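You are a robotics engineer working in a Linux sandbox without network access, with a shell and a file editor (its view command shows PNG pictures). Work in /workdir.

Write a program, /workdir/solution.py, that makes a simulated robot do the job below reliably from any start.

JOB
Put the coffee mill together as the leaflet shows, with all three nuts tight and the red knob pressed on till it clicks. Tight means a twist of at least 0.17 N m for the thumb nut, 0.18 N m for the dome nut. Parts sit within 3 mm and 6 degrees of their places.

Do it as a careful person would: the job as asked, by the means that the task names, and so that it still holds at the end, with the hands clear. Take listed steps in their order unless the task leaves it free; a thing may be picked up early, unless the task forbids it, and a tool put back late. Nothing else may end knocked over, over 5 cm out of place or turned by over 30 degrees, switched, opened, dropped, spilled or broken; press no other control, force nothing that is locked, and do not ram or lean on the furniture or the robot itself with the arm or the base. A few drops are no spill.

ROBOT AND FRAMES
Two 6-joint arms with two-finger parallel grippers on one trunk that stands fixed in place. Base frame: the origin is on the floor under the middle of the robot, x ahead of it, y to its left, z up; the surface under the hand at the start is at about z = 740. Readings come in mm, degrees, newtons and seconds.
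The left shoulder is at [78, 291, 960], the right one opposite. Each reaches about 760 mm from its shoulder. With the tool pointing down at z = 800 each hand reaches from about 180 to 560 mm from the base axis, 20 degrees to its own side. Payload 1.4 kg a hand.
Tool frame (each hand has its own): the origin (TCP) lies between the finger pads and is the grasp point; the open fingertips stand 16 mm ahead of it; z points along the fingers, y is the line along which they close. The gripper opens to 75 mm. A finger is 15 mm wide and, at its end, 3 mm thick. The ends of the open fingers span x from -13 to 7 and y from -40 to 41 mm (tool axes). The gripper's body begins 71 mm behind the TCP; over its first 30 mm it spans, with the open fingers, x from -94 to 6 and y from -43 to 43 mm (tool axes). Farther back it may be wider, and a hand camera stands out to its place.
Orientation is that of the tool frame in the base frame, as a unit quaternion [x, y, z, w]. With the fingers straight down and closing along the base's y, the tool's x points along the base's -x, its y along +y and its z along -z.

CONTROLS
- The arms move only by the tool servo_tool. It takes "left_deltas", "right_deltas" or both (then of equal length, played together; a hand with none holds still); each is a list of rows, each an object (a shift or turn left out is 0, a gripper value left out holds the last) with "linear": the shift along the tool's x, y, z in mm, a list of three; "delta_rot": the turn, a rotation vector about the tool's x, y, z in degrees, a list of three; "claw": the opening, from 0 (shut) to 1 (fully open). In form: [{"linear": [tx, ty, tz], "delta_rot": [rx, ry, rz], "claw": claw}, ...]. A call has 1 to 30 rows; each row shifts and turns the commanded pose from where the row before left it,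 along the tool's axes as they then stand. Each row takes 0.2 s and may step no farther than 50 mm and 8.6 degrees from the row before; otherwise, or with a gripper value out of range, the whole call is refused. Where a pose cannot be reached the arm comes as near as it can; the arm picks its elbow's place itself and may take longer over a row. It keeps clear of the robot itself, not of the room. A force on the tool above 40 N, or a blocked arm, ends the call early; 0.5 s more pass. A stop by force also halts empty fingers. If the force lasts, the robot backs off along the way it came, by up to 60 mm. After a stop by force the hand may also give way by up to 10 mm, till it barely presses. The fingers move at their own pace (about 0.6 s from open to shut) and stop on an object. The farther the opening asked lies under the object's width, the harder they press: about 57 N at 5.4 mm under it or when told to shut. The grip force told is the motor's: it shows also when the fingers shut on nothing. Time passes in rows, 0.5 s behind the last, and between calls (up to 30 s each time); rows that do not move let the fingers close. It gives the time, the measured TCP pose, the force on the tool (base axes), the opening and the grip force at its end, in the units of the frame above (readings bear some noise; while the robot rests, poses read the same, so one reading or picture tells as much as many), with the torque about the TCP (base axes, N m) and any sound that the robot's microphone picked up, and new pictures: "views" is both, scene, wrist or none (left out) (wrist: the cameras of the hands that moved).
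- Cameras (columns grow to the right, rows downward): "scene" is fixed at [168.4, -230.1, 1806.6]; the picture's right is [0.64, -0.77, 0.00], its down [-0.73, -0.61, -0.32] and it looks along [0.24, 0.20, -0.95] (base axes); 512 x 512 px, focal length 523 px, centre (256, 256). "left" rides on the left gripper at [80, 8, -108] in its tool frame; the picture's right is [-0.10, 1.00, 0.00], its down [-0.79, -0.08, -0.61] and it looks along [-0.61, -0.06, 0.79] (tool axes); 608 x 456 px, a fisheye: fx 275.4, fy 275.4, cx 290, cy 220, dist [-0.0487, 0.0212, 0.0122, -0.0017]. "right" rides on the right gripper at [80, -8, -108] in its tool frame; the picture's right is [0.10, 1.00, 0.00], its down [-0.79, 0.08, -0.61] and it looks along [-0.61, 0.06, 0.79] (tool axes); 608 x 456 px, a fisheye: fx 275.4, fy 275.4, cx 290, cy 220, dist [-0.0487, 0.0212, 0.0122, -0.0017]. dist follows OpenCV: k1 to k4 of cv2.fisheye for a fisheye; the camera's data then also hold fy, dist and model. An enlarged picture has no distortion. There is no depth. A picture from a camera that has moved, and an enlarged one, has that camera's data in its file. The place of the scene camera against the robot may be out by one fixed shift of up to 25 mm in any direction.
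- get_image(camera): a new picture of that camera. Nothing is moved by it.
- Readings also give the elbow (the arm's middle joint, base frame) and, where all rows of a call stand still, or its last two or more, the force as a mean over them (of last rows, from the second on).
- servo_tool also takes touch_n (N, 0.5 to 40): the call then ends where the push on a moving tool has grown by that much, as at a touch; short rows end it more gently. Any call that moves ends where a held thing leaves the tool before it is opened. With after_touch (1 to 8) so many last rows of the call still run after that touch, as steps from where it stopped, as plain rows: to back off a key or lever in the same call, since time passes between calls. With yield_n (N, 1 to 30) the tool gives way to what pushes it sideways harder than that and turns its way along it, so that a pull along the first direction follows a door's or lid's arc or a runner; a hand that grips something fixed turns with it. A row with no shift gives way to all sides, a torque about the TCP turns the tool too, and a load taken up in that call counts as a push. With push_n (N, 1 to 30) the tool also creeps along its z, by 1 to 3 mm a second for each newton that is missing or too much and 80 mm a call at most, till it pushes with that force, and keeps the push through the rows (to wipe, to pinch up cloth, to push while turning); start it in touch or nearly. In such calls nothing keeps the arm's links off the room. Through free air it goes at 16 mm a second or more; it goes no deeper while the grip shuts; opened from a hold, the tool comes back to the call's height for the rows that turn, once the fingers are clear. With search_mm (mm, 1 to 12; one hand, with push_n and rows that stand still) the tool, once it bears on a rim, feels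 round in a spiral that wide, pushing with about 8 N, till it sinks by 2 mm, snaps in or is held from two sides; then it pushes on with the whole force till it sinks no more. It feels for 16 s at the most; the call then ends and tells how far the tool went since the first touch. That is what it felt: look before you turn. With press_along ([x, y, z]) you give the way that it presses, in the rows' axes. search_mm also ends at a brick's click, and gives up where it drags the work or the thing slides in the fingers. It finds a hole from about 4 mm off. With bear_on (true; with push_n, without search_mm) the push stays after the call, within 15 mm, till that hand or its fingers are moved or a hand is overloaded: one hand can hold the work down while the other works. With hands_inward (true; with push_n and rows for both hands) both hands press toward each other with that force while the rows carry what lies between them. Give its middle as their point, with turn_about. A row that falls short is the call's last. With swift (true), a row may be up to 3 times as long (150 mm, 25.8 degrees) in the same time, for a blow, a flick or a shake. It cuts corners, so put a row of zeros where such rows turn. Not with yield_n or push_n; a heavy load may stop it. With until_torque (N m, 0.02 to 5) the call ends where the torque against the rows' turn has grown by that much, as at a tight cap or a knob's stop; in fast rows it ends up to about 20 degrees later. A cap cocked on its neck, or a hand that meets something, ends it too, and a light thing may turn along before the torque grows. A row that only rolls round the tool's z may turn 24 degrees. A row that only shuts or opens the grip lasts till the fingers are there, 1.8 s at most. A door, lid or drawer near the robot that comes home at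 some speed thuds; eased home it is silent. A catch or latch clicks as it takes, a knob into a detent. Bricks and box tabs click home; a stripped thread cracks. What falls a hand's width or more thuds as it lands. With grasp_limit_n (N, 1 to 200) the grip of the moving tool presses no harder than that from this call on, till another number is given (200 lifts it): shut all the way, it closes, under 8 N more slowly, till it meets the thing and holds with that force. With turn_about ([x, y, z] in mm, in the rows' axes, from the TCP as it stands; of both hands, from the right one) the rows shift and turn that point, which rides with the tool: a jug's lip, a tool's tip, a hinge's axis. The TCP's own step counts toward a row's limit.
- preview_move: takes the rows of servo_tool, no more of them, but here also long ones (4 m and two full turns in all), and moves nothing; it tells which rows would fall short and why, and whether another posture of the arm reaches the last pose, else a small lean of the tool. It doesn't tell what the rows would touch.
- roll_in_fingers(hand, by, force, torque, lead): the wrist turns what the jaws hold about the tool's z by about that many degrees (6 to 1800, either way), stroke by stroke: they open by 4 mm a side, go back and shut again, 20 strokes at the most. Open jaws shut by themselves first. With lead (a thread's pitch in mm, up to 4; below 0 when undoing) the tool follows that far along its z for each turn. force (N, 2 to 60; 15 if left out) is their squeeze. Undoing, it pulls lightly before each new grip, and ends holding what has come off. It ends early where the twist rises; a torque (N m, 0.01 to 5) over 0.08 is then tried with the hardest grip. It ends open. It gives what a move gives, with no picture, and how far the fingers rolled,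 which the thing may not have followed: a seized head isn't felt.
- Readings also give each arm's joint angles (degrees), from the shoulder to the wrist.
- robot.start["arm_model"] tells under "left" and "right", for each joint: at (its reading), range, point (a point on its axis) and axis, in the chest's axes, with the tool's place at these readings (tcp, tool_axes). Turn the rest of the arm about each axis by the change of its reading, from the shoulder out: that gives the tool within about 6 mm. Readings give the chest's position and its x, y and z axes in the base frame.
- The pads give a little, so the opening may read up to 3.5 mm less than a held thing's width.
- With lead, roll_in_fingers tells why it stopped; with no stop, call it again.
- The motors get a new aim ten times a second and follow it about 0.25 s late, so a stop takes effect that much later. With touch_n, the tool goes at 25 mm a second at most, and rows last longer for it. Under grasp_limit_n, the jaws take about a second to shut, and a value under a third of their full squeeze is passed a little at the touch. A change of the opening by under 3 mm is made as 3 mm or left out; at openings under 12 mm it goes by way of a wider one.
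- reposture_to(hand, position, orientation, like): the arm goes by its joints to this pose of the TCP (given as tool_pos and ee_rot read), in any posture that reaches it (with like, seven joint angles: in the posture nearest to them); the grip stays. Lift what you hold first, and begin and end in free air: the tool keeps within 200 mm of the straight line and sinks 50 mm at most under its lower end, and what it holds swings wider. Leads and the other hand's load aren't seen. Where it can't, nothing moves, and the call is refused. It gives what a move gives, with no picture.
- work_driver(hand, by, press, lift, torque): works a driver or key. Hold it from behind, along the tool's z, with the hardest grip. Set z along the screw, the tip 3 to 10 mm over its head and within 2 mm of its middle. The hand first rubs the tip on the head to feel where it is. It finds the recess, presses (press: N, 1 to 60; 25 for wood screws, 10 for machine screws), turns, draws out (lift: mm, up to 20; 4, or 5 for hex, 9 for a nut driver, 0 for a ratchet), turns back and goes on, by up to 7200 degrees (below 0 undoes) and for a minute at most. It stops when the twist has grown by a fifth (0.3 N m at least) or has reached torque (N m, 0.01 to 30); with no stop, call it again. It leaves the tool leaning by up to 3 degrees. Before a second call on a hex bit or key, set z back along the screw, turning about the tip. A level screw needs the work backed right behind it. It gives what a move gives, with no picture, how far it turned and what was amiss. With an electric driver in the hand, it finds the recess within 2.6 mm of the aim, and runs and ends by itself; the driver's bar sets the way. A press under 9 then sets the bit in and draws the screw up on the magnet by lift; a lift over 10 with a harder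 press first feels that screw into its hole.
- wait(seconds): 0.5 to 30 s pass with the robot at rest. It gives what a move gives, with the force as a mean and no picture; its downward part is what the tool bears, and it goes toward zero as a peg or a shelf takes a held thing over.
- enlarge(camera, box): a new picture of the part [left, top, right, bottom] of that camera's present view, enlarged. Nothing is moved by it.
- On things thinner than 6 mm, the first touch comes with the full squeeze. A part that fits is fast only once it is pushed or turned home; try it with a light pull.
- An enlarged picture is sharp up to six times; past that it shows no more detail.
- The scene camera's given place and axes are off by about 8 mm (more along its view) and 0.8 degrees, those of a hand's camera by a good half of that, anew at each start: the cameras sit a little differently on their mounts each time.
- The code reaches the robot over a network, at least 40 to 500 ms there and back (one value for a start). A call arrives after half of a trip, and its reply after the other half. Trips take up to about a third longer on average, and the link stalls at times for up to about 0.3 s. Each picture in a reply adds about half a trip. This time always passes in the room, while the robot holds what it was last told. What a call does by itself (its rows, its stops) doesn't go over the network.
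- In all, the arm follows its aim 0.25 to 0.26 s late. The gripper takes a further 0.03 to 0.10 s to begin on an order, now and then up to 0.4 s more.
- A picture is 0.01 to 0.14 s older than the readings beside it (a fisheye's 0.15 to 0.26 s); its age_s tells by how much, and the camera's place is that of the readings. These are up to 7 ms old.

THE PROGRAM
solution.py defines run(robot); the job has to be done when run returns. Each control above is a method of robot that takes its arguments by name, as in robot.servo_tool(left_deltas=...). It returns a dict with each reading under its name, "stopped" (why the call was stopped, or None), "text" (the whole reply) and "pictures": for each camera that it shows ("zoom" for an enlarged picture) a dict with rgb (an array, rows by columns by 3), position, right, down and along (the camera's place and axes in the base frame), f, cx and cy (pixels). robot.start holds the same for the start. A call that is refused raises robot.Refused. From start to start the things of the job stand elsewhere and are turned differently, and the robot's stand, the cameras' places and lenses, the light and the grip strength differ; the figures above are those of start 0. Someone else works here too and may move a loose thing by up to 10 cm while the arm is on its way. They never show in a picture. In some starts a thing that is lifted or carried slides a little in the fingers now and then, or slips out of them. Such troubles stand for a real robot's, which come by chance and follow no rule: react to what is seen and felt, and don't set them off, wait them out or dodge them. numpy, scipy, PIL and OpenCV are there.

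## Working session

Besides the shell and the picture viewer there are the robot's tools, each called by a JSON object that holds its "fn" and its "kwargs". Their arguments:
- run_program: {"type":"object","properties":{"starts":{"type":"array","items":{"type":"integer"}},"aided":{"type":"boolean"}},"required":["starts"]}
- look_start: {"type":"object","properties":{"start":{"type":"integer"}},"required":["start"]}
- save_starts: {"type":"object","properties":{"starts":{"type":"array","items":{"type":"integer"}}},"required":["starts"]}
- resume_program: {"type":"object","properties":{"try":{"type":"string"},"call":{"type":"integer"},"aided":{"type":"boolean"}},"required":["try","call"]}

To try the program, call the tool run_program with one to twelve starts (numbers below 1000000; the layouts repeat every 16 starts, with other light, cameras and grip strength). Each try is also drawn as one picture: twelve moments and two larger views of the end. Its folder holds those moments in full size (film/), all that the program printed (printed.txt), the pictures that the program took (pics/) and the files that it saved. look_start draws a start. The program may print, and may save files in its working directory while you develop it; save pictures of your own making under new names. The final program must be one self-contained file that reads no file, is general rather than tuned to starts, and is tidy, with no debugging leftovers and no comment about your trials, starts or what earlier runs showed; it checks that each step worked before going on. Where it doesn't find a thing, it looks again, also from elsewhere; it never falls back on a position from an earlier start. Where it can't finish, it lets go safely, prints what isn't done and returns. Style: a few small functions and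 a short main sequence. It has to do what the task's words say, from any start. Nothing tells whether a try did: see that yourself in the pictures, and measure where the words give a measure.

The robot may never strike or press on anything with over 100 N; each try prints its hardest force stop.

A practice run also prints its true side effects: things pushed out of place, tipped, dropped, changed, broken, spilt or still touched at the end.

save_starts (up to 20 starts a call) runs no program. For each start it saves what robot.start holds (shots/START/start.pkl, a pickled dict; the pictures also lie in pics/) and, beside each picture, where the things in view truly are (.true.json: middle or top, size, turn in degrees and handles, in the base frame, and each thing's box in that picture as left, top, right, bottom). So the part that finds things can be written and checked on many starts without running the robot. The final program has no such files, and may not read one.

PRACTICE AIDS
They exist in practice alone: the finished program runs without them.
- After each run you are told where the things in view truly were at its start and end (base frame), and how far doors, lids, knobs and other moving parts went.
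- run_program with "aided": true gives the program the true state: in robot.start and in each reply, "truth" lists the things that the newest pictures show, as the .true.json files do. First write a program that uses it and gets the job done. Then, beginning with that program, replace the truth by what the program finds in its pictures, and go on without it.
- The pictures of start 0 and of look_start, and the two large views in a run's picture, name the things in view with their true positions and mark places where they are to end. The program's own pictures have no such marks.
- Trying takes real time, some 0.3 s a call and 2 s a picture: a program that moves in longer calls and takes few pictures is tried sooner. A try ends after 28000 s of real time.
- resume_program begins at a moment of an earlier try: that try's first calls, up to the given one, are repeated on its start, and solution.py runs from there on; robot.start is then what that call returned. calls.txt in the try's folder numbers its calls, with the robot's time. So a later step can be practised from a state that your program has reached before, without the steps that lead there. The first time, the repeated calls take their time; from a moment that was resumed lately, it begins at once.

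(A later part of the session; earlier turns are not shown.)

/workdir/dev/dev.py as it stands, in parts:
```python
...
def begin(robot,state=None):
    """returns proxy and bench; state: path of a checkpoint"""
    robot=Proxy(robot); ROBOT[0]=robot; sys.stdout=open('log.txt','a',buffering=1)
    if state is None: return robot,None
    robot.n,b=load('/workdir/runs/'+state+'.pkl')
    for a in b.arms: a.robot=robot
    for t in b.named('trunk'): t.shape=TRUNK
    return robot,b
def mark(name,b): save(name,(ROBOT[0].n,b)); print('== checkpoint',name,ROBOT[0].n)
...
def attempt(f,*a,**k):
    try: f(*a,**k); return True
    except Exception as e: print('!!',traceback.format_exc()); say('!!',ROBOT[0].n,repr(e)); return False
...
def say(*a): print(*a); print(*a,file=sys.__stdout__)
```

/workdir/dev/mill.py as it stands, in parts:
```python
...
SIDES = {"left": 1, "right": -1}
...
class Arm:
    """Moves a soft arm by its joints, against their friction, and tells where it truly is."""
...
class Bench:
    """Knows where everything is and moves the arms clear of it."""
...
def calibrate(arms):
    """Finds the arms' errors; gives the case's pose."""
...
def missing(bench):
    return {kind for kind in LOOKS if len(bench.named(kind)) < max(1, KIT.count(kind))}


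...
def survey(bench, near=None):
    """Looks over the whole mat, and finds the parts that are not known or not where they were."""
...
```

```bash
cd /workdir; cat src/k_screwing.py src/l_case.py src/m_crank.py src/z_main.py; cat dev/dev.py dev/mock.py dev/build.py dev/ed.py
```

```text
# ---------------------------------------------------------------- screwing

STUDS = ((48, 48), (-48, -48))
PITCHES = {"thumb nut": 0.8, "dome nut": 1.0}
TIGHT = 0.22


def stroke(side, case, stud):
    """By how many degrees an upright hand can turn a thumb nut, between the hopper and its wrist's limit."""
    out = apply(case, (*stud, 0))[:2] - shoulder(side)[:2]
    aside = abs(wrap(heading(case[:2, :2] @ stud) - heading(out)))
    return min(120, 173 - aside) * (230 < norm(out) < 440)


class Screwing:
    """Turns a nut, which the fingers hold over its thread, stroke by stroke."""

    def __init__(self, fitting):
        self.fitting, self.bench, self.arm, self.nut = fitting, fitting.bench, fitting.arm, fitting.part
        self.grip, self.height, self.angle = inv(self.nut.local), fitting.miss()[2], 0
        self.width = GRIPS[self.nut.kind][0][2]
        self.find_ends()

    def hand(self, angle, height):
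        return self.fitting.base.pose @ self.fitting.seat @ frame((0, 0, height), (0, 0, angle)) @ self.grip

    def find_ends(self):
        """How far the hand can turn either way."""
        skin, self.ends = gripper(self.width + 10).skin, []
        for way in (5, -5):
            angle = self.angle
            while abs(angle) < 200:
                hand = self.hand(angle + way, 0)
                if leeway(self.arm.solve(hand)) < 6 or self.bench.room(apply(hand, skin[skin[:, 2] < 5]), [self.nut]) < 6.5:
                    break
                angle += way
            self.ends.append(angle)
        log("ends", self.ends)

    def turn_to(self, angle, height, pace=15, **options):
        angles = np.linspace(self.angle, angle, int(abs(angle - self.angle) / pace) + 2)[1:]
        self.angle = angle
        self.arm.follow([self.arm.solve(self.hand(a, height)) for a in angles], swift=pace > 8, **options)

    def back_to(self, angle):
        self.turn_to(angle, self.height, 20, width=self.width + 10)
        self.nut.carrier is self.arm and self.nut.put(self.hand(0, self.height) @ inv(self.grip), self.bench.case)

    def twist(self):
        return self.arm.reply[self.arm.side + "_ft_torque"][2]

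    def see_nut(self):
        """Measures how high the nut stands over its seat."""
        view = self.arm.look(self.nut.middle(), 75)
        see_mill(self.bench, view)
        seat, others = self.fitting.base.pose @ self.fitting.seat, self.bench.solids([self.nut])
        pose, found, _ = max((fit([view], self.nut.shape, above(seat, height), within((0.3, 0.3, 3), 0.3), 1, others)
                              for height in np.arange(0, self.height + 3, 1.5)), key=lambda result: result[1])
        log("nut", self.nut, view, pose, found, others, untwist(inv(seat) @ pose))
        if found < 0.45:
            raise Lost(self.nut, "is not on its thread")
        self.height = max(0, (inv(seat) @ pose)[2, 3])
        self.nut.put(pose, self.bench.case)

    def start(self):
        """Presses the nut on and turns it till the thread has it."""
        entry = self.fitting.entries[0]
        for _ in range(3):
            self.turn_to(self.ends[0], entry + 4)
            self.fitting.seat, self.ends, self.angle = self.fitting.seat @ turn(z=self.angle), np.subtract(self.ends, self.angle), 0
            self.fitting.aim(entry + 3, 0.6)
            self.grip = inv(self.nut.local)
            self.arm.move(self.hand(0, entry - 7))
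            log("pressed", self.fitting.miss())
            self.turn_to(self.ends[1], entry - 8, 7)
            self.height = self.fitting.miss()[2]
            log("started", self.fitting.miss())
            if self.height < entry - 2.5:
                return
            self.arm.move(self.hand(self.angle, entry + 4))
        raise Failed(f"the {self.nut.kind} does not take")

    def run_down(self):
        """Turns the nut with a light grip till it sinks no more."""
        per_stroke = PITCHES[self.nut.kind] * (self.ends[0] - self.ends[1]) / 360
        for _ in range(12):
            self.back_to(self.ends[0])
            self.arm.resync()
            self.see_nut()
            if self.height < 0.5:
                return
            for k in range(int(np.clip(self.height / per_stroke, 1, 4))):
                k and self.back_to(self.ends[0])
                self.turn_to(self.ends[1], self.height, width=self.width - 2.5)
                self.height = max(0, self.height - per_stroke)
                log("stroke", self.twist(), self.arm.width, self.arm.reply[self.arm.side + "_finger_force"], self.fitting.bench.case.pose[:2, 3], self.arm.way(self.hand(self.angle, self.height), (0, 0, 0), 1))

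    def tighten(self):
        """Turns the nut slowly with a firm grip till it resists enough."""
        for _ in range(8):
            self.arm.settle(self.hand(self.angle, self.height), 1)
            self.arm.jaws(0)
            while self.angle > self.ends[1] + 25:
                self.turn_to(self.angle - 25, self.height, 5)
                log("firm", self.twist())
                if self.twist() > TIGHT + 0.06:
                    return
            self.back_to(self.ends[0])
        raise Failed(f"the {self.nut.kind} does not get tight")

    def leave(self):
        self.arm.relax()
        self.arm.jaws(self.width + 10)
        self.see_nut()
        self.arm.move(above(self.arm.pose, 30))


def screw_thumb_nut(bench, nut):
    free = [stud for stud in STUDS if all(norm(other.local[:2, 3] - stud) > 9 for other in bench.named("thumb nut") if other.fitted)]
    stud = min(free, key=lambda stud: norm(apply(bench.case.pose, (*stud, 0)) - nut.middle()))
    arm = max(bench.arms, key=lambda arm: stroke(arm.side, bench.case.pose, stud))
    screwing = Screwing(Fitting(bench, nut, ROUND, stud, lambda grip: grip.arm is arm and slant(grip.pose) < 4))
    screwing.start()
    screwing.run_down()
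    screwing.tighten()
    screwing.leave()
    nut.fitted = True
# ---------------------------------------------------------------- the case and its drawer

def awkwardness(case):
    """How hard it is for upright hands to turn the three nuts when the case stands so; at 9 they can't."""
    reach = min(norm(case[:2, 3] - shoulder(side)[:2]) for side in SIDES)
    strokes = [max(stroke(side, case, stud) for side in SIDES) for stud in STUDS]
    if not 260 < reach < 375 or min(strokes) < 50:
        return 9
    return sum(100 / stroke for stroke in strokes) - 1.6 + max(0, reach - 355) / 40 + abs(case[1, 3]) / 400


def drawer_fits(bench, case):
    """Tells whether a hand can slide the drawer in when the case stands so."""
    fixed = [thing for thing in bench.things if thing.kind not in SHAPES]
    for arm, x, yaw, tilt in product(bench.arms, (-20, 20), ALONG, (0, 16)):
        hands = [case @ pinching((x, y, z), yaw, tilt) for y, z in ((-190, 45), (-190, 80), (-90, 30))]
        if all(leeway(inverse(arm.side, hand)) > 0 and leeway(arm.solve(hand)) > 8 for hand in hands):
            if all(thing.gap(apply(hand, gripper(22).skin)) > 15 for thing in fixed for hand in hands):
                return True
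    return False


def zone(start, goal, lane):
    """The corners of the ground that the case needs on its way, and the drawer before it."""
    corners = [apply(between(start, goal, share), list(product((-70, 70), (-70, 70), [0]))) for share in np.linspace(0, 1, 13)]
    return corners + [apply(goal, list(product((-44, 44), (-200, -70), [0])))] * lane


def stand_for(bench, lane):
    """The best pose for the case, with a lane for the drawer or handy for the nuts, and what is in the way."""
    now, options = on_mat(*bench.case.pose[:2, 3], heading(bench.case.pose[:3, 0])), []
    for dx, dy, by in product(range(-300, 141, 20), range(-160, 161, 20), range(-180, 180, 12)):
        case = shift(dx, dy) @ now @ turn(z=by)
        effort = (np.hypot(dx, dy) / 250 + abs(by) / 150 + (by / 130) ** 2 + 1) * any((dx, dy, by))
        later = min(awkwardness(case), 1.8 + norm(case[:2, 3] - (300, 0)) / 250 if lane else 9)
        if bench.trunk.pose[0, 3] + 265 < case[0, 3] < 600 and later < 9:
            options.append((effort + later, case, any((dx, dy, by))))
    things = [thing for thing in bench.things if thing.carrier is None and thing not in (bench.case, bench.trunk)]
    costs = [{"spindle": 2.5, "drawer": 1.5}.get(thing.kind, 1) if thing.kind in KIT else 99 for thing in things]
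    marks = np.array([footprint([thing.skin()], 16) for thing in things] + [~bench.inside(-5)])
    marks[:, footprint([bench.case.skin()], 3)] = False
    best = (50, None, [])
    for effort, case, moves in sorted(options, key=lambda option: option[0]):
        if effort < best[0]:
            blocking = marks[:, footprint(zone(now, case, lane))].any(1)
            cost = effort + np.dot(costs + [99], blocking)
            if cost < best[0] and (not lane or drawer_fits(bench, case)):
                best = (cost, case if moves else None, [thing for thing, blocks in zip(things, blocking) if blocks])
    if best[0] == 50:
        raise Failed("there is no good place for the case")
    return best[1:]


def skim(bench, goal):
    """Carries the case toward a pose, just over the mat, as far as one grip serves."""
    case = bench.case
    pairs = rated(bench, case, case.pose, grips(bench, case, case.pose, TILTS[:6]))
    for share in (1, 0.7, 0.5, 0.3):
        stop = between(level(case.pose), goal, share)
        halfway = between(level(case.pose), goal, share / 2)
        plan = choose(bench, case, [pair for pair in pairs if pair[1].ease(bench, halfway, hover(case), [case]) > 0], [stop], hover(case))
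        if plan:
            break
    else:
        raise Failed("no grip serves for the case")
    grip, arm = plan[0], plan[0].arm
    log("skim", arm.side, share, slant(grip.pose), grip.pose[:3, 3], stop[:2, 3], heading(stop[:3, 0]))
    take(bench, case, grip)
    start = level(case.pose)
    arm.move(above(start @ inv(case.local), 14))
    steps = int(norm(untwist(inv(start) @ stop) / (10, 10, 10, 4, 4, 4))) + 1
    arm.follow([arm.solve(above(between(start, stop, k / steps) @ inv(case.local), 14)) for k in range(1, steps + 1)])
    log("skimmed", untwist(inv(stop) @ case.pose))
    arm.move(above(stop @ inv(case.local), 1))
    let_go(arm, case, hover(case))
    find_case(bench, arm.look(case.middle(), 140))


def find_case(bench, view):
    pose, found, _ = see_case(view, bench.case.pose, bench.solids([bench.case]))
    log("case", bench.case, view, pose, found, [])
    if found < 0.5:
        raise Lost(bench.case, "is not where it was")
    bench.case.put(pose)


def stand_case(bench, lane):
    """Clears the ground that is needed and moves the case, if it does not stand well."""
    goal, blocking = stand_for(bench, lane)
    stand = bench.case.pose if goal is None else goal
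    log("stand", stand[:2, 3], heading(stand[:3, 0]), goal is None, [thing.kind for thing in blocking])
    middle = footprint(zone(stand, stand if awkwardness(stand) < 1.8 else frame((300, 0, MAT), (0, 0, heading(stand[:3, 0]))), False), 20)
    bench.reserved = footprint(zone(level(bench.case.pose), stand, lane), 20) | middle
    for part in sorted(blocking, key=lambda part: -norm(part.middle() - bench.case.middle())):
        carry(bench, part, shifting(bench, part, part.middle()))
    for _ in range(0 if goal is None else 4):
        skim(bench, goal)
        if norm(untwist(inv(goal) @ bench.case.pose)[[0, 1, 5]]) < 12:
            break


def push_home(fitting):
    """Pushes the drawer in by its pull, with the shut fingers."""
    arm, drawer = fitting.arm, fitting.part
    yaw = heading((inv(drawer.pose) @ arm.pose)[:3, 1]) - 90
    tilt = slant(arm.pose) * np.sign(np.cos(np.radians(heading(arm.pose[:3, 2]) - heading(arm.pose[:3, 1]) + 90)))
    fingers = about((0, -29.5, 19), (10, 0, 0)) @ pinching((0, -29.5, 19), yaw, tilt)

    def hand(out, up=0):
        return fitting.base.pose @ fitting.seat @ shift(0, -out, up - 1.8) @ fingers

    out = fitting.miss()[2] + 9
    arm.follow(arm.straight(hand(out, 40)), width=0)
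    arm.move(hand(out), 1.5)
    arm.follow(arm.straight(hand(-3), step=6))
    log("pushed", untwist(inv(hand(0)) @ arm.pose), arm.reply[arm.side + "_contact_force"])
    arm.move(hand(10))
    arm.follow(arm.straight(hand(20, 45)), width=OPEN)
    drawer.put(fitting.base.pose @ fitting.seat @ shift(z=-1.8), fitting.bench.case)


def insert_drawer(bench, drawer):
    stand_case(bench, True)
    fitting = Fitting(bench, drawer, [0], (0, -62))
    fitting.enter(fitting.entries[0], 16)
    fitting.look()
    fitting.slide(DRAWER_LEFT_OUT)
    fitting.look()
    fitting.leave()
    for _ in range(3):
        push_home(fitting)
        if fitting.check()[2] < 1.5:
            drawer.fitted = True
            return
    raise Failed("the drawer does not go home")
# ---------------------------------------------------------------- the crank, its nut and its knob

def screw_dome_nut(bench, nut):
    arm = min(bench.arms, key=lambda arm: norm(bench.case.pose[:2, 3] - shoulder(arm.side)[:2]))
    screwing = Screwing(Fitting(bench, nut, ROUND, usable=lambda grip: grip.arm is arm and slant(grip.pose) < 4))
    screwing.start()
    screwing.run_down()
    screwing.tighten()
    screwing.leave()
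    nut.fitted = True


def press_knob(bench, knob):
    fitting = Fitting(bench, knob, ROUND, (82, 0), lambda grip: slant(grip.pose) < 20)
    arm = fitting.arm
    fitting.enter(fitting.entries[0])
    fitting.slide(0)
    for force in (5, 10, 15, 20, 25, 30):
        arm.load = (arm.load[0], -force)
        arm.move(fitting.hand(0))
        log("press", force, fitting.miss(), arm.reply[arm.side + "_contact_force"], "click" in arm.reply["text"])
        if "click" in arm.reply["text"]:
            break
    fitting.leave()
    knob.fitted = True
# ---------------------------------------------------------------- the job

STEPS = (
    ("drawer", insert_drawer),
    ("spindle", lambda bench, spindle: stand_case(bench, False) or mount(bench, spindle)),
    ("ring burr", lambda bench, ring: mount(bench, ring, (0, 180))),
    ("hopper", lambda bench, hopper: mount(bench, hopper, (45, 225))),
    ("thumb nut", screw_thumb_nut),
    ("thumb nut", screw_thumb_nut),
    ("bush", mount),
    ("lid", mount),
    ("collar", mount),
    ("crank", mount_crank),
    ("dome nut", screw_dome_nut),
    ("knob", press_knob),
)
"""development harness: counts calls, logs views, saves states"""
import sys,os,pickle,time,subprocess
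sys.path.insert(0,'/workdir/dev')
subprocess.run([sys.executable,'/workdir/dev/build.py'])
import mill
from mill import *
np.set_printoptions(precision=2,suppress=True,linewidth=220)
class Proxy:
    def __init__(s,robot): s.robot=robot; s.start=robot.start; s.n=0; s.Refused=robot.Refused; s.truth={}; s.see(robot.start)
    def see(s,r):
        for t in r.get('truth') or []: s.truth.setdefault(t['name'],{})[0 if t['name']!='thumb nut' else tuple(t['centre'])]=t
    def __getattr__(s,k):
        if k.startswith('__') or k=='robot': raise AttributeError(k)
        def f(**kw):
            r=getattr(s.robot,k)(**kw); s.n+=1; s.see(r); s.last=r; return r
        return f
    def __getstate__(s): return dict(n=s.n,truth=s.truth,start=None)
    def __setstate__(s,d): s.__dict__.update(d)
def _vstate(s):
    d=dict(s.__dict__); d['rgb']=cv2.imencode('.png',d['rgb'])[1]; d.pop('image'); d.pop('vivid'); d['grains']={}; return d
def _vset(s,d):
    View.__init__(s,dict(rgb=cv2.imdecode(d.pop('rgb'),1),f=0,cx=0,cy=0),None); s.__dict__.update(d)
View.__getstate__=_vstate; View.__setstate__=_vset
def save(name,obj): pickle.dump(obj,open(name+'.pkl','wb'))
def load(path): return pickle.load(open(path,'rb'))
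def draw(v,shape,T,others=(),im=None):
    if im is None: im=(255*(v.rgb[:,:,::-1]/255.)**.7).astype(np.uint8).copy()
    P,u,n=v.edges(shape,T,others)
    if len(u):
        e,w=v.match(u,n,2)
        for p,ee,ww in zip(u,e,w): cv2.circle(im,tuple((p*16).astype(int)),12,(0,255,0) if abs(ee)<1.5 and ww>.3 else(255,0,255),-1,cv2.LINE_AA,4)
    return im
def plain(v): return (255*(v.rgb[::-1,::-1,::-1]/255.)**.7).astype(np.uint8).copy()
NAMES={'case':'mill case','drawer':'grounds drawer','spindle':'burr spindle','ring burr':'ring burr','hopper':'copper hopper','bush':'bearing bush','lid':'hopper lid','collar':'notched collar','crank':'mill crank','thumb nut':'thumb nut','dome nut':'dome nut','knob':'crank knob'}
def true_pose(name,t): return on_mat(*t['centre'][:2],t['yaw'])@shift(*{'drawer':(0,-39),'crank':(-41,0)}.get(name,(0,0)))
def truth_bench(arms,c):
    """bench filled from the saved layouts (development only)"""
    import lay
    b=Bench(arms,c); best=None
    for s in range(16):
        ts=lay.things(s); t=[t for t in ts if t['name']=='mill case'][0]
        d=norm(np.array(t['centre'][:2])-c.pose[:2,3]+[-5,0])+5*abs(wrap(t['yaw']-heading(c.pose[:3,0])))
        if best is None or d<best[0]: best=(d,s,ts,t)
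    d,s,ts,t=best; off=shift(*(c.pose[:2,3]-t['centre'][:2])); print('layout',s,'offset',off[:2,3])
    back={v:k for k,v in NAMES.items()}
    for t in ts:
        k=back.get(t['name'])
        if k=='knob':
            b.things.append(Thing(k,off@on_mat(*t['centre'][:2],t['yaw'])@LYING))
        elif k and k!='case': b.things.append(Thing(k,off@true_pose(k,t)))
        elif not k and 'leaflet' not in t['name']:
            w,h,z=t['size']; b.things.append(Thing('clutter',off@on_mat(*t['centre'][:2],t['yaw']),Shape().block((-w/2,w/2),(-h/2,h/2),(0,z))))
        elif not k:
            w,h,z=t['size']; b.things.append(Thing('clutter',off@on_mat(*t['centre'][:2],t['yaw']),Shape().solid([(x,y,zz) for x in(-w/2,w/2) for y,zz in((-h/2,0),(h/2,0),(h/2,z),(-h/2,10))])))
    return b
def _tstate(s):
    d=dict(s.__dict__)
    if s.kind in SHAPES: d['shape']=None
    return d
def _tset(s,d):
    s.__dict__.update(d)
    if s.shape is None: s.shape=SHAPES[s.kind]
Thing.__getstate__=_tstate; Thing.__setstate__=_tset
ROBOT=[None]; COUNT=[0]
def _log(tag,*a):
    n=ROBOT[0].n if ROBOT[0] else 0
    if tag=='joints':
        r=a[0].reply; sd=a[0].side
        if ROBOT[0]: open('joints.txt','a').write(' '.join('%.3f'%x for x in [n,r.get('clock',0),SIDES[sd],*a[0].joints,*a[0].order,*r[sd+'_contact_force'],*r[sd+'_ft_torque'],a[0].width])+'\n')
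    elif len(a)>1 and isinstance(a[1],View):
        part,v,T,found,others=a[:5]; COUNT[0]+=1
        d=untwist(inv(part.pose@frame(part.shape.middle()))@T@frame(part.shape.middle()))
        print(f'[{n}] {tag} {part.kind} #{COUNT[0]} found {found:.2f} moved {np.round(d,1)} at {np.round(T[:3,3],1)} lean {lean(T):.1f}',*a[5:])
        if ROBOT[0]:
            os.makedirs('v',exist_ok=True); cv2.imwrite(f'v/{COUNT[0]:03d}.jpg',draw(v,part.shape,T,others)[::-1,::-1])
    else: print(f'[{n}] {tag}',*[np.round(x,2) if isinstance(x,(float,np.ndarray)) else x for x in a])
mill.log=log=_log
def begin(robot,state=None):
    """returns proxy and bench; state: path of a checkpoint"""
    robot=Proxy(robot); ROBOT[0]=robot; sys.stdout=open('log.txt','a',buffering=1)
    if state is None: return robot,None
    robot.n,b=load('/workdir/runs/'+state+'.pkl')
    for a in b.arms: a.robot=robot
    for t in b.named('trunk'): t.shape=TRUNK
    return robot,b
def mark(name,b): save(name,(ROBOT[0].n,b)); print('== checkpoint',name,ROBOT[0].n)
def peek(name,arm,place=None,radius=0):
    v=arm.look(place,radius); os.makedirs('v',exist_ok=True); cv2.imwrite(f'v/{name}.jpg',plain(v)); return v
def _astate(s):
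    d=dict(s.__dict__); d['reply']=None; d['lens']={k:(v if k!='rgb' else np.zeros((456,608,3),np.uint8)[:456]) for k,v in d['lens'].items()}; return d
Arm.__getstate__=_astate
import traceback
def attempt(f,*a,**k):
    try: f(*a,**k); return True
    except Exception as e: print('!!',traceback.format_exc()); say('!!',ROBOT[0].n,repr(e)); return False
def brief(r,side): return {k:v for k,v in r.items() if k not in('text','pictures','truth') and not k.startswith(('chest','left' if side=='right' else 'right')) and 'elbow' not in k}
START=int(os.getcwd().split('start')[-1]) if 'start' in os.getcwd() else -1
def say(*a): print(*a); print(*a,file=sys.__stdout__)
"""kinematic mock: checks the planning logic on the saved layouts"""
import os; os.environ['OMP_NUM_THREADS']=os.environ['OPENBLAS_NUM_THREADS']='1'
from dev import *
import dev, lay
class Mock:
    def __init__(s,S):
        s.start=load(f'/workdir/shots/{S}/start.pkl'); s.r=dict(s.start); s.r['text']='click'; s.r['stopped']=None; s.t=0; s.expect=0; s.b=None; s.hits=set()
        s.T={k:frame(s.start[k+'_tool_pos'],Rotation.from_quat(s.start[k+'_ee_rot']).as_rotvec(degrees=True)) for k in SIDES}
    def reply(s):
        for k in SIDES:
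            T=s.T[k]; a=[a for a in s.b.arms if a.side==k][0]; q=inverse(k,T); T=forward(k,q+a.sag(q)) if a.load[1] else T
            s.r[k+'_tool_pos']=T[:3,3]; s.r[k+'_ee_rot']=Rotation.from_matrix(T[:3,:3]).as_quat(); s.r[k+'_ft_torque']=[0,0,.4]
        return dict(s.r)
    def reposture_to(s,**k): s.t+=1.5; return s.reply()
    def servo_tool(s,**k):
        s.t+=.7
        for side in SIDES:
            a=[a for a in s.b.arms if a.side==side][0]
            for row in k.get(side+'_deltas',[]):
                s.t+=.2
                if 'claw' in row: s.r[side+'_grip_width']=max(row['claw']*75,s.expect if row['claw']*75<s.expect else 0)
                if 'linear' in row:
                    s.T[side]=s.T[side]@frame(row['linear'],row['delta_rot']); q=inverse(side,s.T[side])
                    if leeway(q)<0: s.hits.add(('LIMIT',side))
                    elif CHECK:
                        q=q+a.sag(q); H=a.hand(q); load=s.b.carried(a); P=apply(H,gripper(round(s.r[side+'_grip_width'])).skin)
                        for t in s.b.things:
                            if t in load: continue
                            g=t.gap(P)
                            if g<-1.5 and not(t.kind in('thumb nut','dome nut','drawer') and t.carrier): s.hits.add(('hand',t.kind,round(g)))
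                            for l in load:
                                if t.carrier is None and t is not s.b.case and t.gap(apply(H@l.local,l.shape.skin))<0: s.hits.add((l.kind,t.kind))
        return s.reply()
CHECK=len(sys.argv)>2
def layout(S,arms,robot):
    ts=lay.things(S); back={v:k for k,v in NAMES.items()}
    t=[t for t in ts if t['name']=='mill case'][0]; b=Bench(arms,true_pose('case',t)); robot.b=b
    LY=frame((0,0,12.9),(0,78,0))@shift(z=-20)
    for t in ts:
        k=back.get(t['name'])
        if k=='knob': b.things.append(Thing(k,resting(k,(*t['centre'][:2],MAT),t['yaw']+90,78)))
        elif k and k!='case': b.things.append(Thing(k,true_pose(k,t)))
        elif t['name']=='spindle rest': b.things.append(Thing('block',true_pose('b',t)))
    mid={0:0,1:0,2:25,3:-150,4:-100,5:-125,6:75,7:25,8:-75,9:25,10:25,11:-50,12:-25,13:50,14:25,15:-25}[S]
    far=max(t.skin()[:,0].max() for t in b.things if t.kind in SHAPES and t.kind in('case','block'))
    lf=[t for t in ts if 'leaflet' in t['name']]; fx=lf[0]['centre'][0]-96 if lf else far+45
    b.things.append(Thing('leaflet',on_mat(fx,mid),Shape().solid([(x,y,z) for x,z in((0,0),(-4,8),(130,268),(195,0)) for y in(-215,215)])))
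    b.bounds=np.array([[max(150,fx-390),mid-325],[fx+190,mid+325]])
    b.things.append(Thing('kerb',on_mat(0,mid+325+165),Shape().block((100,800),(-150,150),(0,50))))
    return b
def go(S):
    mill.FRICTION=np.full(6,.01)
    robot=Mock(S); Arm.find_fingers=lambda s:None
    arms=[Arm(robot,s) for s in SIDES]; b=layout(S,arms,robot)
    def look(s,*a): robot.t+=.5
    Arm.look=look
    for n in('locate','see_mill','see_base','see_square','find_case'): setattr(mill,n,lambda *a:None)
    mill.see_held=lambda *a:1
    def check(s): s.part.put(s.hand(0)@s.part.local if 0 else s.part.pose,b.case); return s.miss()*0 if s.part.kind!='drawer' else s.miss()
    Fitting.check=check
    def see_nut(s): s.nut.put(above(s.fitting.base.pose@s.fitting.seat,s.height),b.case)
    Screwing.see_nut=see_nut
    def take_(bench,part,grip): robot.expect=0; grip.arm.jaws(grip.opening); robot.expect=grip.width; take(bench,part,grip)
    mill.take=take_
    if not hasattr(Fitting,'hand0'):
        Fitting.hand0=Fitting.hand; Fitting.hand=lambda s,h,*a,**k: s.hand0(max(h,0),*a,**k)
    out=[]
    def lg(tag,*a):
        if tag=='stand': out.append(f'STAND{np.round(a[0]).astype(int)}{a[1]:.0f}{"=" if a[2] else ""}{a[3]}')
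        if tag=='carry': out.append(f'carry:{a[0]}/{a[1][0]}{a[2]:.0f}>{a[3]:.0f}@{np.round(a[4][:2]).astype(int)}')
        if tag=='fetch': out.append(f'{a[0][:5]}/{a[1][0]}{a[2]:.0f}')
        if tag=='skim': out.append(f'skim/{a[0][0]}{a[2]:.0f}x{a[1]}')
        if tag=='ends': out.append(f'<{a[0][0]-a[0][1]}>')
        if tag=='route' and a[2]<3: out.append(f'route!{a[2]:.0f}')
    mill.log=lg; t0=time.process_time()
    for a in arms: a.follow(swing(a.joints,lookout(a)))
    for kind,step in mill.STEPS:
        parts=[p for p in b.loose() if p.kind==kind]
        if not parts: out.append('no '+kind); continue
        try: step(b,parts[0])
        except Failed as e: out.append('!!'+str(e)+str([f.name for f in traceback.extract_tb(e.__traceback__)][1:])); break
        if robot.hits: out.append('HIT'+str(sorted(robot.hits))); robot.hits=set()
    print(S,' '.join(out),f'| sim {robot.t:.0f} cpu {time.process_time()-t0:.0f}',flush=True)
if __name__=='__main__':
    for S in eval(sys.argv[1]): go(S)
import glob,sys,re
src='\n\n'.join(open(f).read().rstrip('\n')+'\n' for f in sorted(glob.glob('/workdir/src/*.py')))
open('/workdir/dev/mill.py','w').write(src+'\n\ndef log(*a): pass\n')
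if len(sys.argv)>1: open('/workdir/solution.py','w').write(re.sub(r'(?m)^ *log\(.*\n','',src))
def edit(p,*pairs):
    p='/workdir/src/'+p; s=open(p).read()
    for a,b in pairs:
        assert s.count(a)==1,(p,a,s.count(a))
        s=s.replace(a,b)
    open(p,'w').write(s)
```

```bash
cd /workdir; cat solution.py; ls runs shots; cat dev/v.sh dev/m.py dev/j.py dev/lay.py
```

```text
import sys; sys.path.insert(0,'/workdir/dev')
from dev import *
def state(S,tag):
    a=S.arm; r=a.reply; log(tag,S.angle,'off',untwist(inv(S.hand(S.angle,S.height))@a.pose),'Mz',r[a.side+'_ft_torque'][2],'F',r[a.side+'_contact_force'],'lag6',a.order[5]-a.joints[5],'w',a.width,r[a.side+'_finger_force'],r['clock'],[v for k,v in r.items() if 'sound' in k])
def nut(b):
    part=[t for t in b.things if isinstance(t.carrier,Arm)][0]; arm=part.carrier
    seat=frame((48,48,102.5),(0,0,heading((inv(b.case.pose)@part.pose)[:3,0])))
    S=Screwing(Fitting(b,part,seat)); log('ends',S.ends); a0,a1=min(S.ends[0],70),max(S.ends[1],-70)
    arm.jaws(0,grasp_limit_n=15); state(S,'shut')
    S.turn_to(a1,S.height-4); state(S,'turned')
    for k in range(26):
        arm.relax(); arm.jaws(36); last=S.height
        if k<4 or k%2: S.see_nut()
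        S.turn_to(a0,S.height); state(S,'back'); arm.jaws(0); 
        S.turn_to(a1,S.height-1); state(S,'turned')
        if k>3 and abs(arm.reply[arm.side+'_ft_torque'][2])>0.33: break
    arm.relax(); arm.jaws(36); S.see_nut(); S.turn_to(20,S.height); arm.settle(S.hand(20,S.height),1); mark('n1',b)
    arm.jaws(0,grasp_limit_n=200); state(S,'firm')
    for k in range(14):
        S.turn_to(19-k,S.height); state(S,'tight')
        if abs(arm.reply[arm.side+'_ft_torque'][2])>0.55: break
    arm.relax(); arm.jaws(36); S.see_nut()
def rest(b):
    one=lambda k: b.named(k)[0]
    for kind,yaws in(('lid',ROUND),('collar',ROUND),('crank',(0,))):
        mount(b,one(kind),seats(kind,yaws)); mark(kind[:4],b)
def run(robot):
    robot,b=begin(robot,{11:'026_start11/n0',6:'026_start6/bush'}[START])
    attempt(nut if START==11 else rest,b)
runs:
001_start0
003_start0
004_start0
005_start12
005_start2
005_start9
006_start0
006_start1
006_start8
007_start2
008_start0
009_start0
010_start0
011_start0
012_start0
013_start0
013_start12
013_start14
014_start12
014_start15
014_start5
014_start7
015_start2
016_start13
017_start2
018_start2
019_start2
020_start2
021_start2
022_start6
023_start6
024_start6
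025_start6
026_start1
026_start11
026_start6
027_start11
028_start6

shots:
0
1
10
11
12
13
14
15
2
3
4
5
6
7
8
9
#!/bin/bash
# v.sh COLS SCALE [run dir] [names...]: montage of logged overlays
d=${3:-$(ls -d /workdir/runs/* | tail -1)}; [ -d "$d" ] || d=$(ls -d /workdir/runs/$3* | tail -1)
c=$1; s=$2; shift; shift; shift
if [ $# -gt 0 ]; then f=""; for n in "$@"; do f="$f $(ls $d/v/$n.jpg)"; done; else f=$(ls $d/v/*.jpg); fi
python /workdir/dev/m.py $c $s $f
import sys, cv2, numpy as np
def montage(files,out,cols=3,scale=1.0):
    ims=[cv2.imread(f) if isinstance(f,str) else f for f in files]
    h=max(i.shape[0] for i in ims); w=max(i.shape[1] for i in ims)
    rows=(len(ims)+cols-1)//cols
    can=np.zeros((rows*h,cols*w,3),np.uint8)
    for k,i in enumerate(ims):
        i=i.copy()
        if isinstance(files[k],str): cv2.putText(i,files[k].split('/')[-1][:-4],(5,20),0,0.7,(0,255,255),2)
        can[(k//cols)*h:(k//cols)*h+i.shape[0],(k%cols)*w:(k%cols)*w+i.shape[1]]=i
    if scale!=1: can=cv2.resize(can,None,fx=scale,fy=scale,interpolation=cv2.INTER_AREA)
    cv2.imwrite(out,can)
if __name__=='__main__':
    montage(sys.argv[3:],'/workdir/dev/m.png',int(sys.argv[1]),float(sys.argv[2]))
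import sys,glob; import numpy as np
np.set_printoptions(precision=2,suppress=True,linewidth=220,floatmode='fixed',sign=' ')
d=np.loadtxt(sorted(glob.glob('/workdir/runs/'+sys.argv[1]+'*/joints.txt'))[-1],ndmin=2)
for r in d:
    if int(sys.argv[2])<=r[0]<=int(sys.argv[3]): print(int(r[0]),'%.0f'%r[1],'LR'[int(r[2]<0)],r[3:9],'lead',r[9:15]-r[3:9],'F',np.round(r[15:18],1),'M',r[18:21],r[21])
import json,glob,cv2,numpy as np
from m import montage
def things(s):
    d={}
    for f in glob.glob(f'/workdir/shots/{s}/pics/*.true.json'):
        for t in json.load(open(f))['things']: d[(t['name'],tuple(t['centre']))]=t
    return list(d.values())
if __name__=='__main__':
  ims=[]
  for s in range(16):
    k=.5; im=np.full((330,480,3),255,np.uint8)
    P=lambda x,y:(int(240-y*k),int(390-x*k))
    for y in(300,-300):
        for r in(410,465,600): cv2.circle(im,P(60,y),int(r*k),(225,225,225),1)
    names=set()
    for t in things(s):
        c=np.array(t['centre'][:2]); a=np.radians(t['yaw']); R=np.array([[np.cos(a),-np.sin(a)],[np.sin(a),np.cos(a)]]); w,h=np.array(t['size'][:2])/2
        q=np.array([P(*(c+R@[i*w,j*h])) for i,j in((1,1),(1,-1),(-1,-1),(-1,1))])
        cv2.polylines(im,[q],True,(0,0,0),1)
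        if t['name'] in('mill case','grounds drawer'): cv2.arrowedLine(im,P(*c),P(*(c+R@[0,-h-(130 if 'case' in t['name'] else 0)])),(0,0,255),1,tipLength=.1)
        cv2.putText(im,t['name'].split()[-1][:4] if 'nut' not in t['name'] and t['name']!='ring burr' else t['name'][:4],P(*c),0,.35,(200,0,0),1); names.add(t['name'])
    cv2.putText(im,str(s),(5,20),0,.7,(0,0,255),2); cv2.rectangle(im,(0,0),(479,329),(0,0,0)); ims.append(im)
    print(s,len(names),[n for n in names if n not in('mill case','grounds drawer','burr spindle','ring burr','copper hopper','bearing bush','hopper lid','notched collar','mill crank','thumb nut','dome nut','crank knob')])
  montage(ims,'/workdir/dev/m.png',4,1)
```

View /workdir/dev/leaf.png

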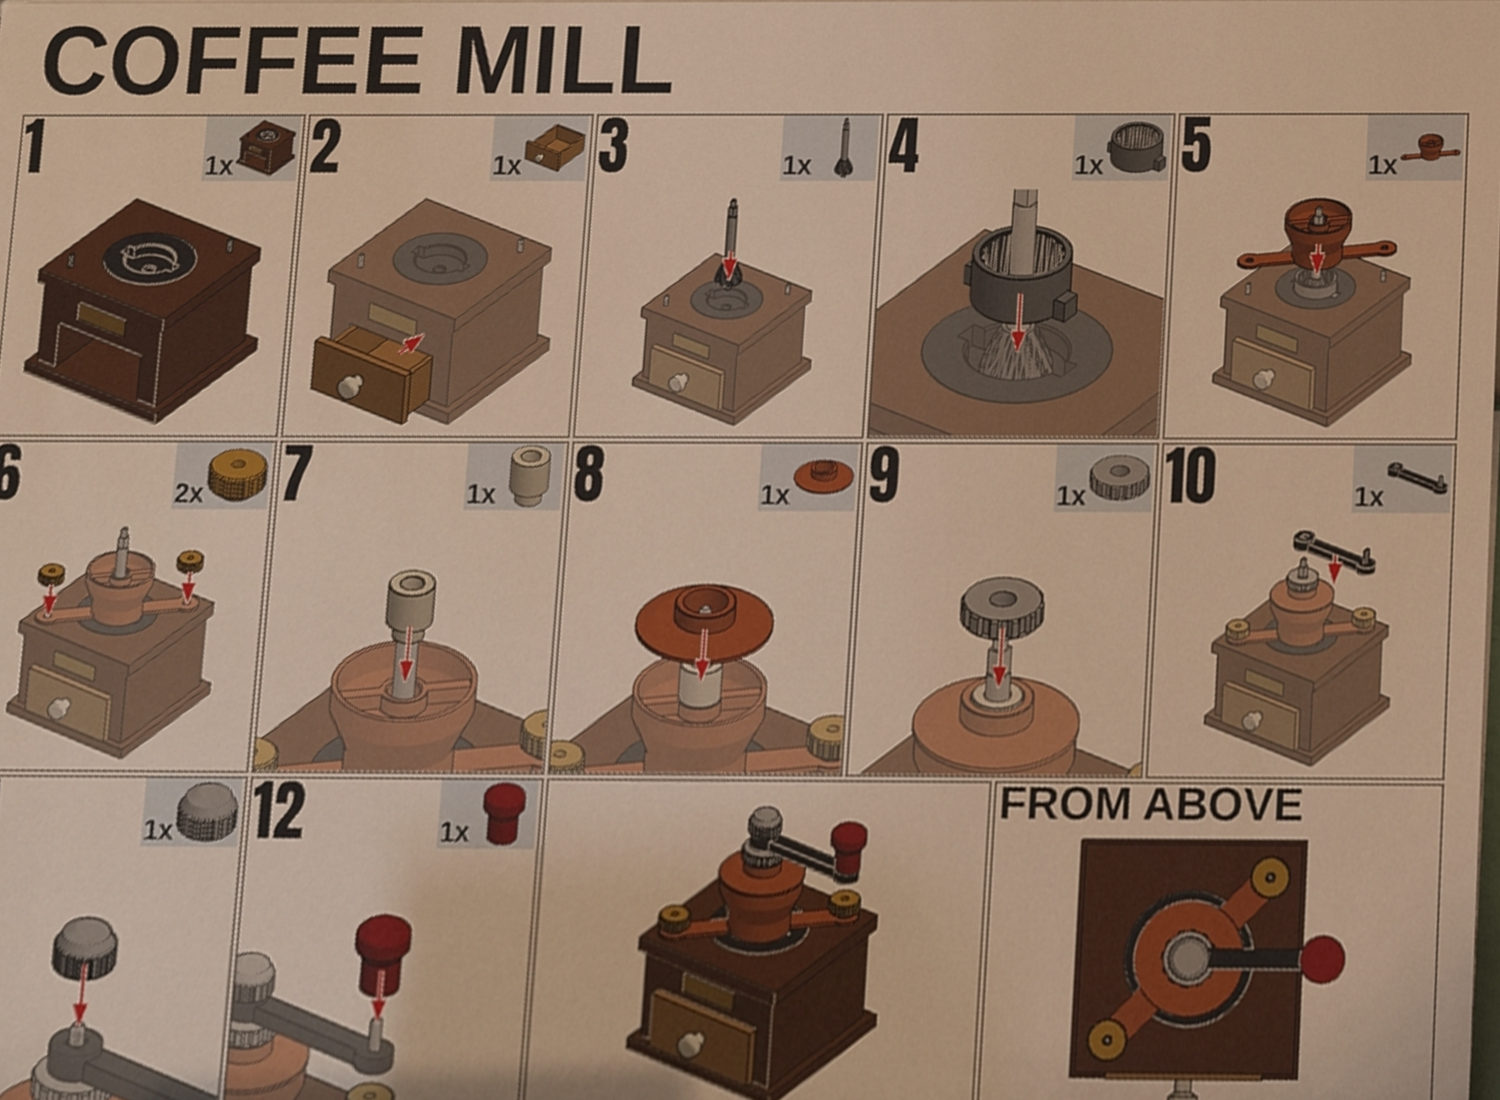

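View /workdir/start0/pics/000_scene.png

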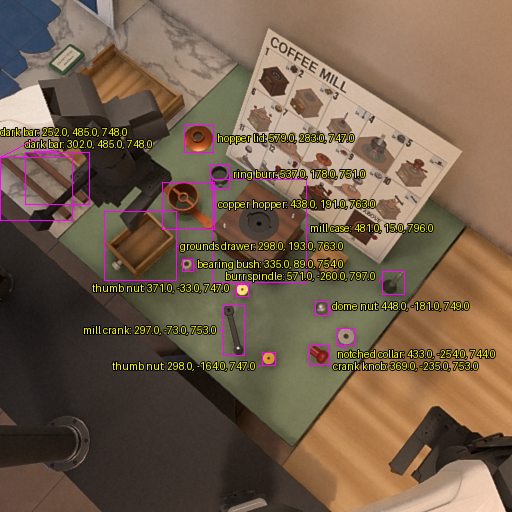

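```bash
cd /workdir/dev; python - <<'E'
s=open('dev.py').read()
s=s.replace("d.pop('image'); d.pop('vivid')","d.pop('vivid')")
a=s.index("def truth_bench"); b=s.index("def _tstate")
s=s[:a]+s[b:]
s=s.replace("import sys,os,pickle,time,subprocess\n","import sys,os,pickle,time,subprocess\nos.environ['OMP_NUM_THREADS']=os.environ['OPENBLAS_NUM_THREADS']='1'\n")
s=s.replace("subprocess.run([sys.executable,'/workdir/dev/build.py'])\n","if 'runs' not in os.getcwd(): subprocess.run([sys.executable,'/workdir/dev/build.py'])\n")
s=s.replace("np.set_printoptions(","cv2.setNumThreads(1)\nnp.set_printoptions(")
open('dev.py','w').write(s)
E
cat > /workdir/solution.py <<'E'
import sys; sys.path.insert(0,'/workdir/dev')
from dev import *
def go(robot):
    arms=[Arm(robot,s) for s in SIDES]
    b=Bench(arms,calibrate(arms)); mark('cal',b)
    try: survey(b)
    finally: mark('survey',b)
    say('missing',missing(b),'clock',robot.last.get('clock'),'cpu',time.process_time())
def run(robot):
    robot,b=begin(robot)
    attempt(go,robot)
E
python build.py; python -c "import dev"
```

```text
(no output)
```

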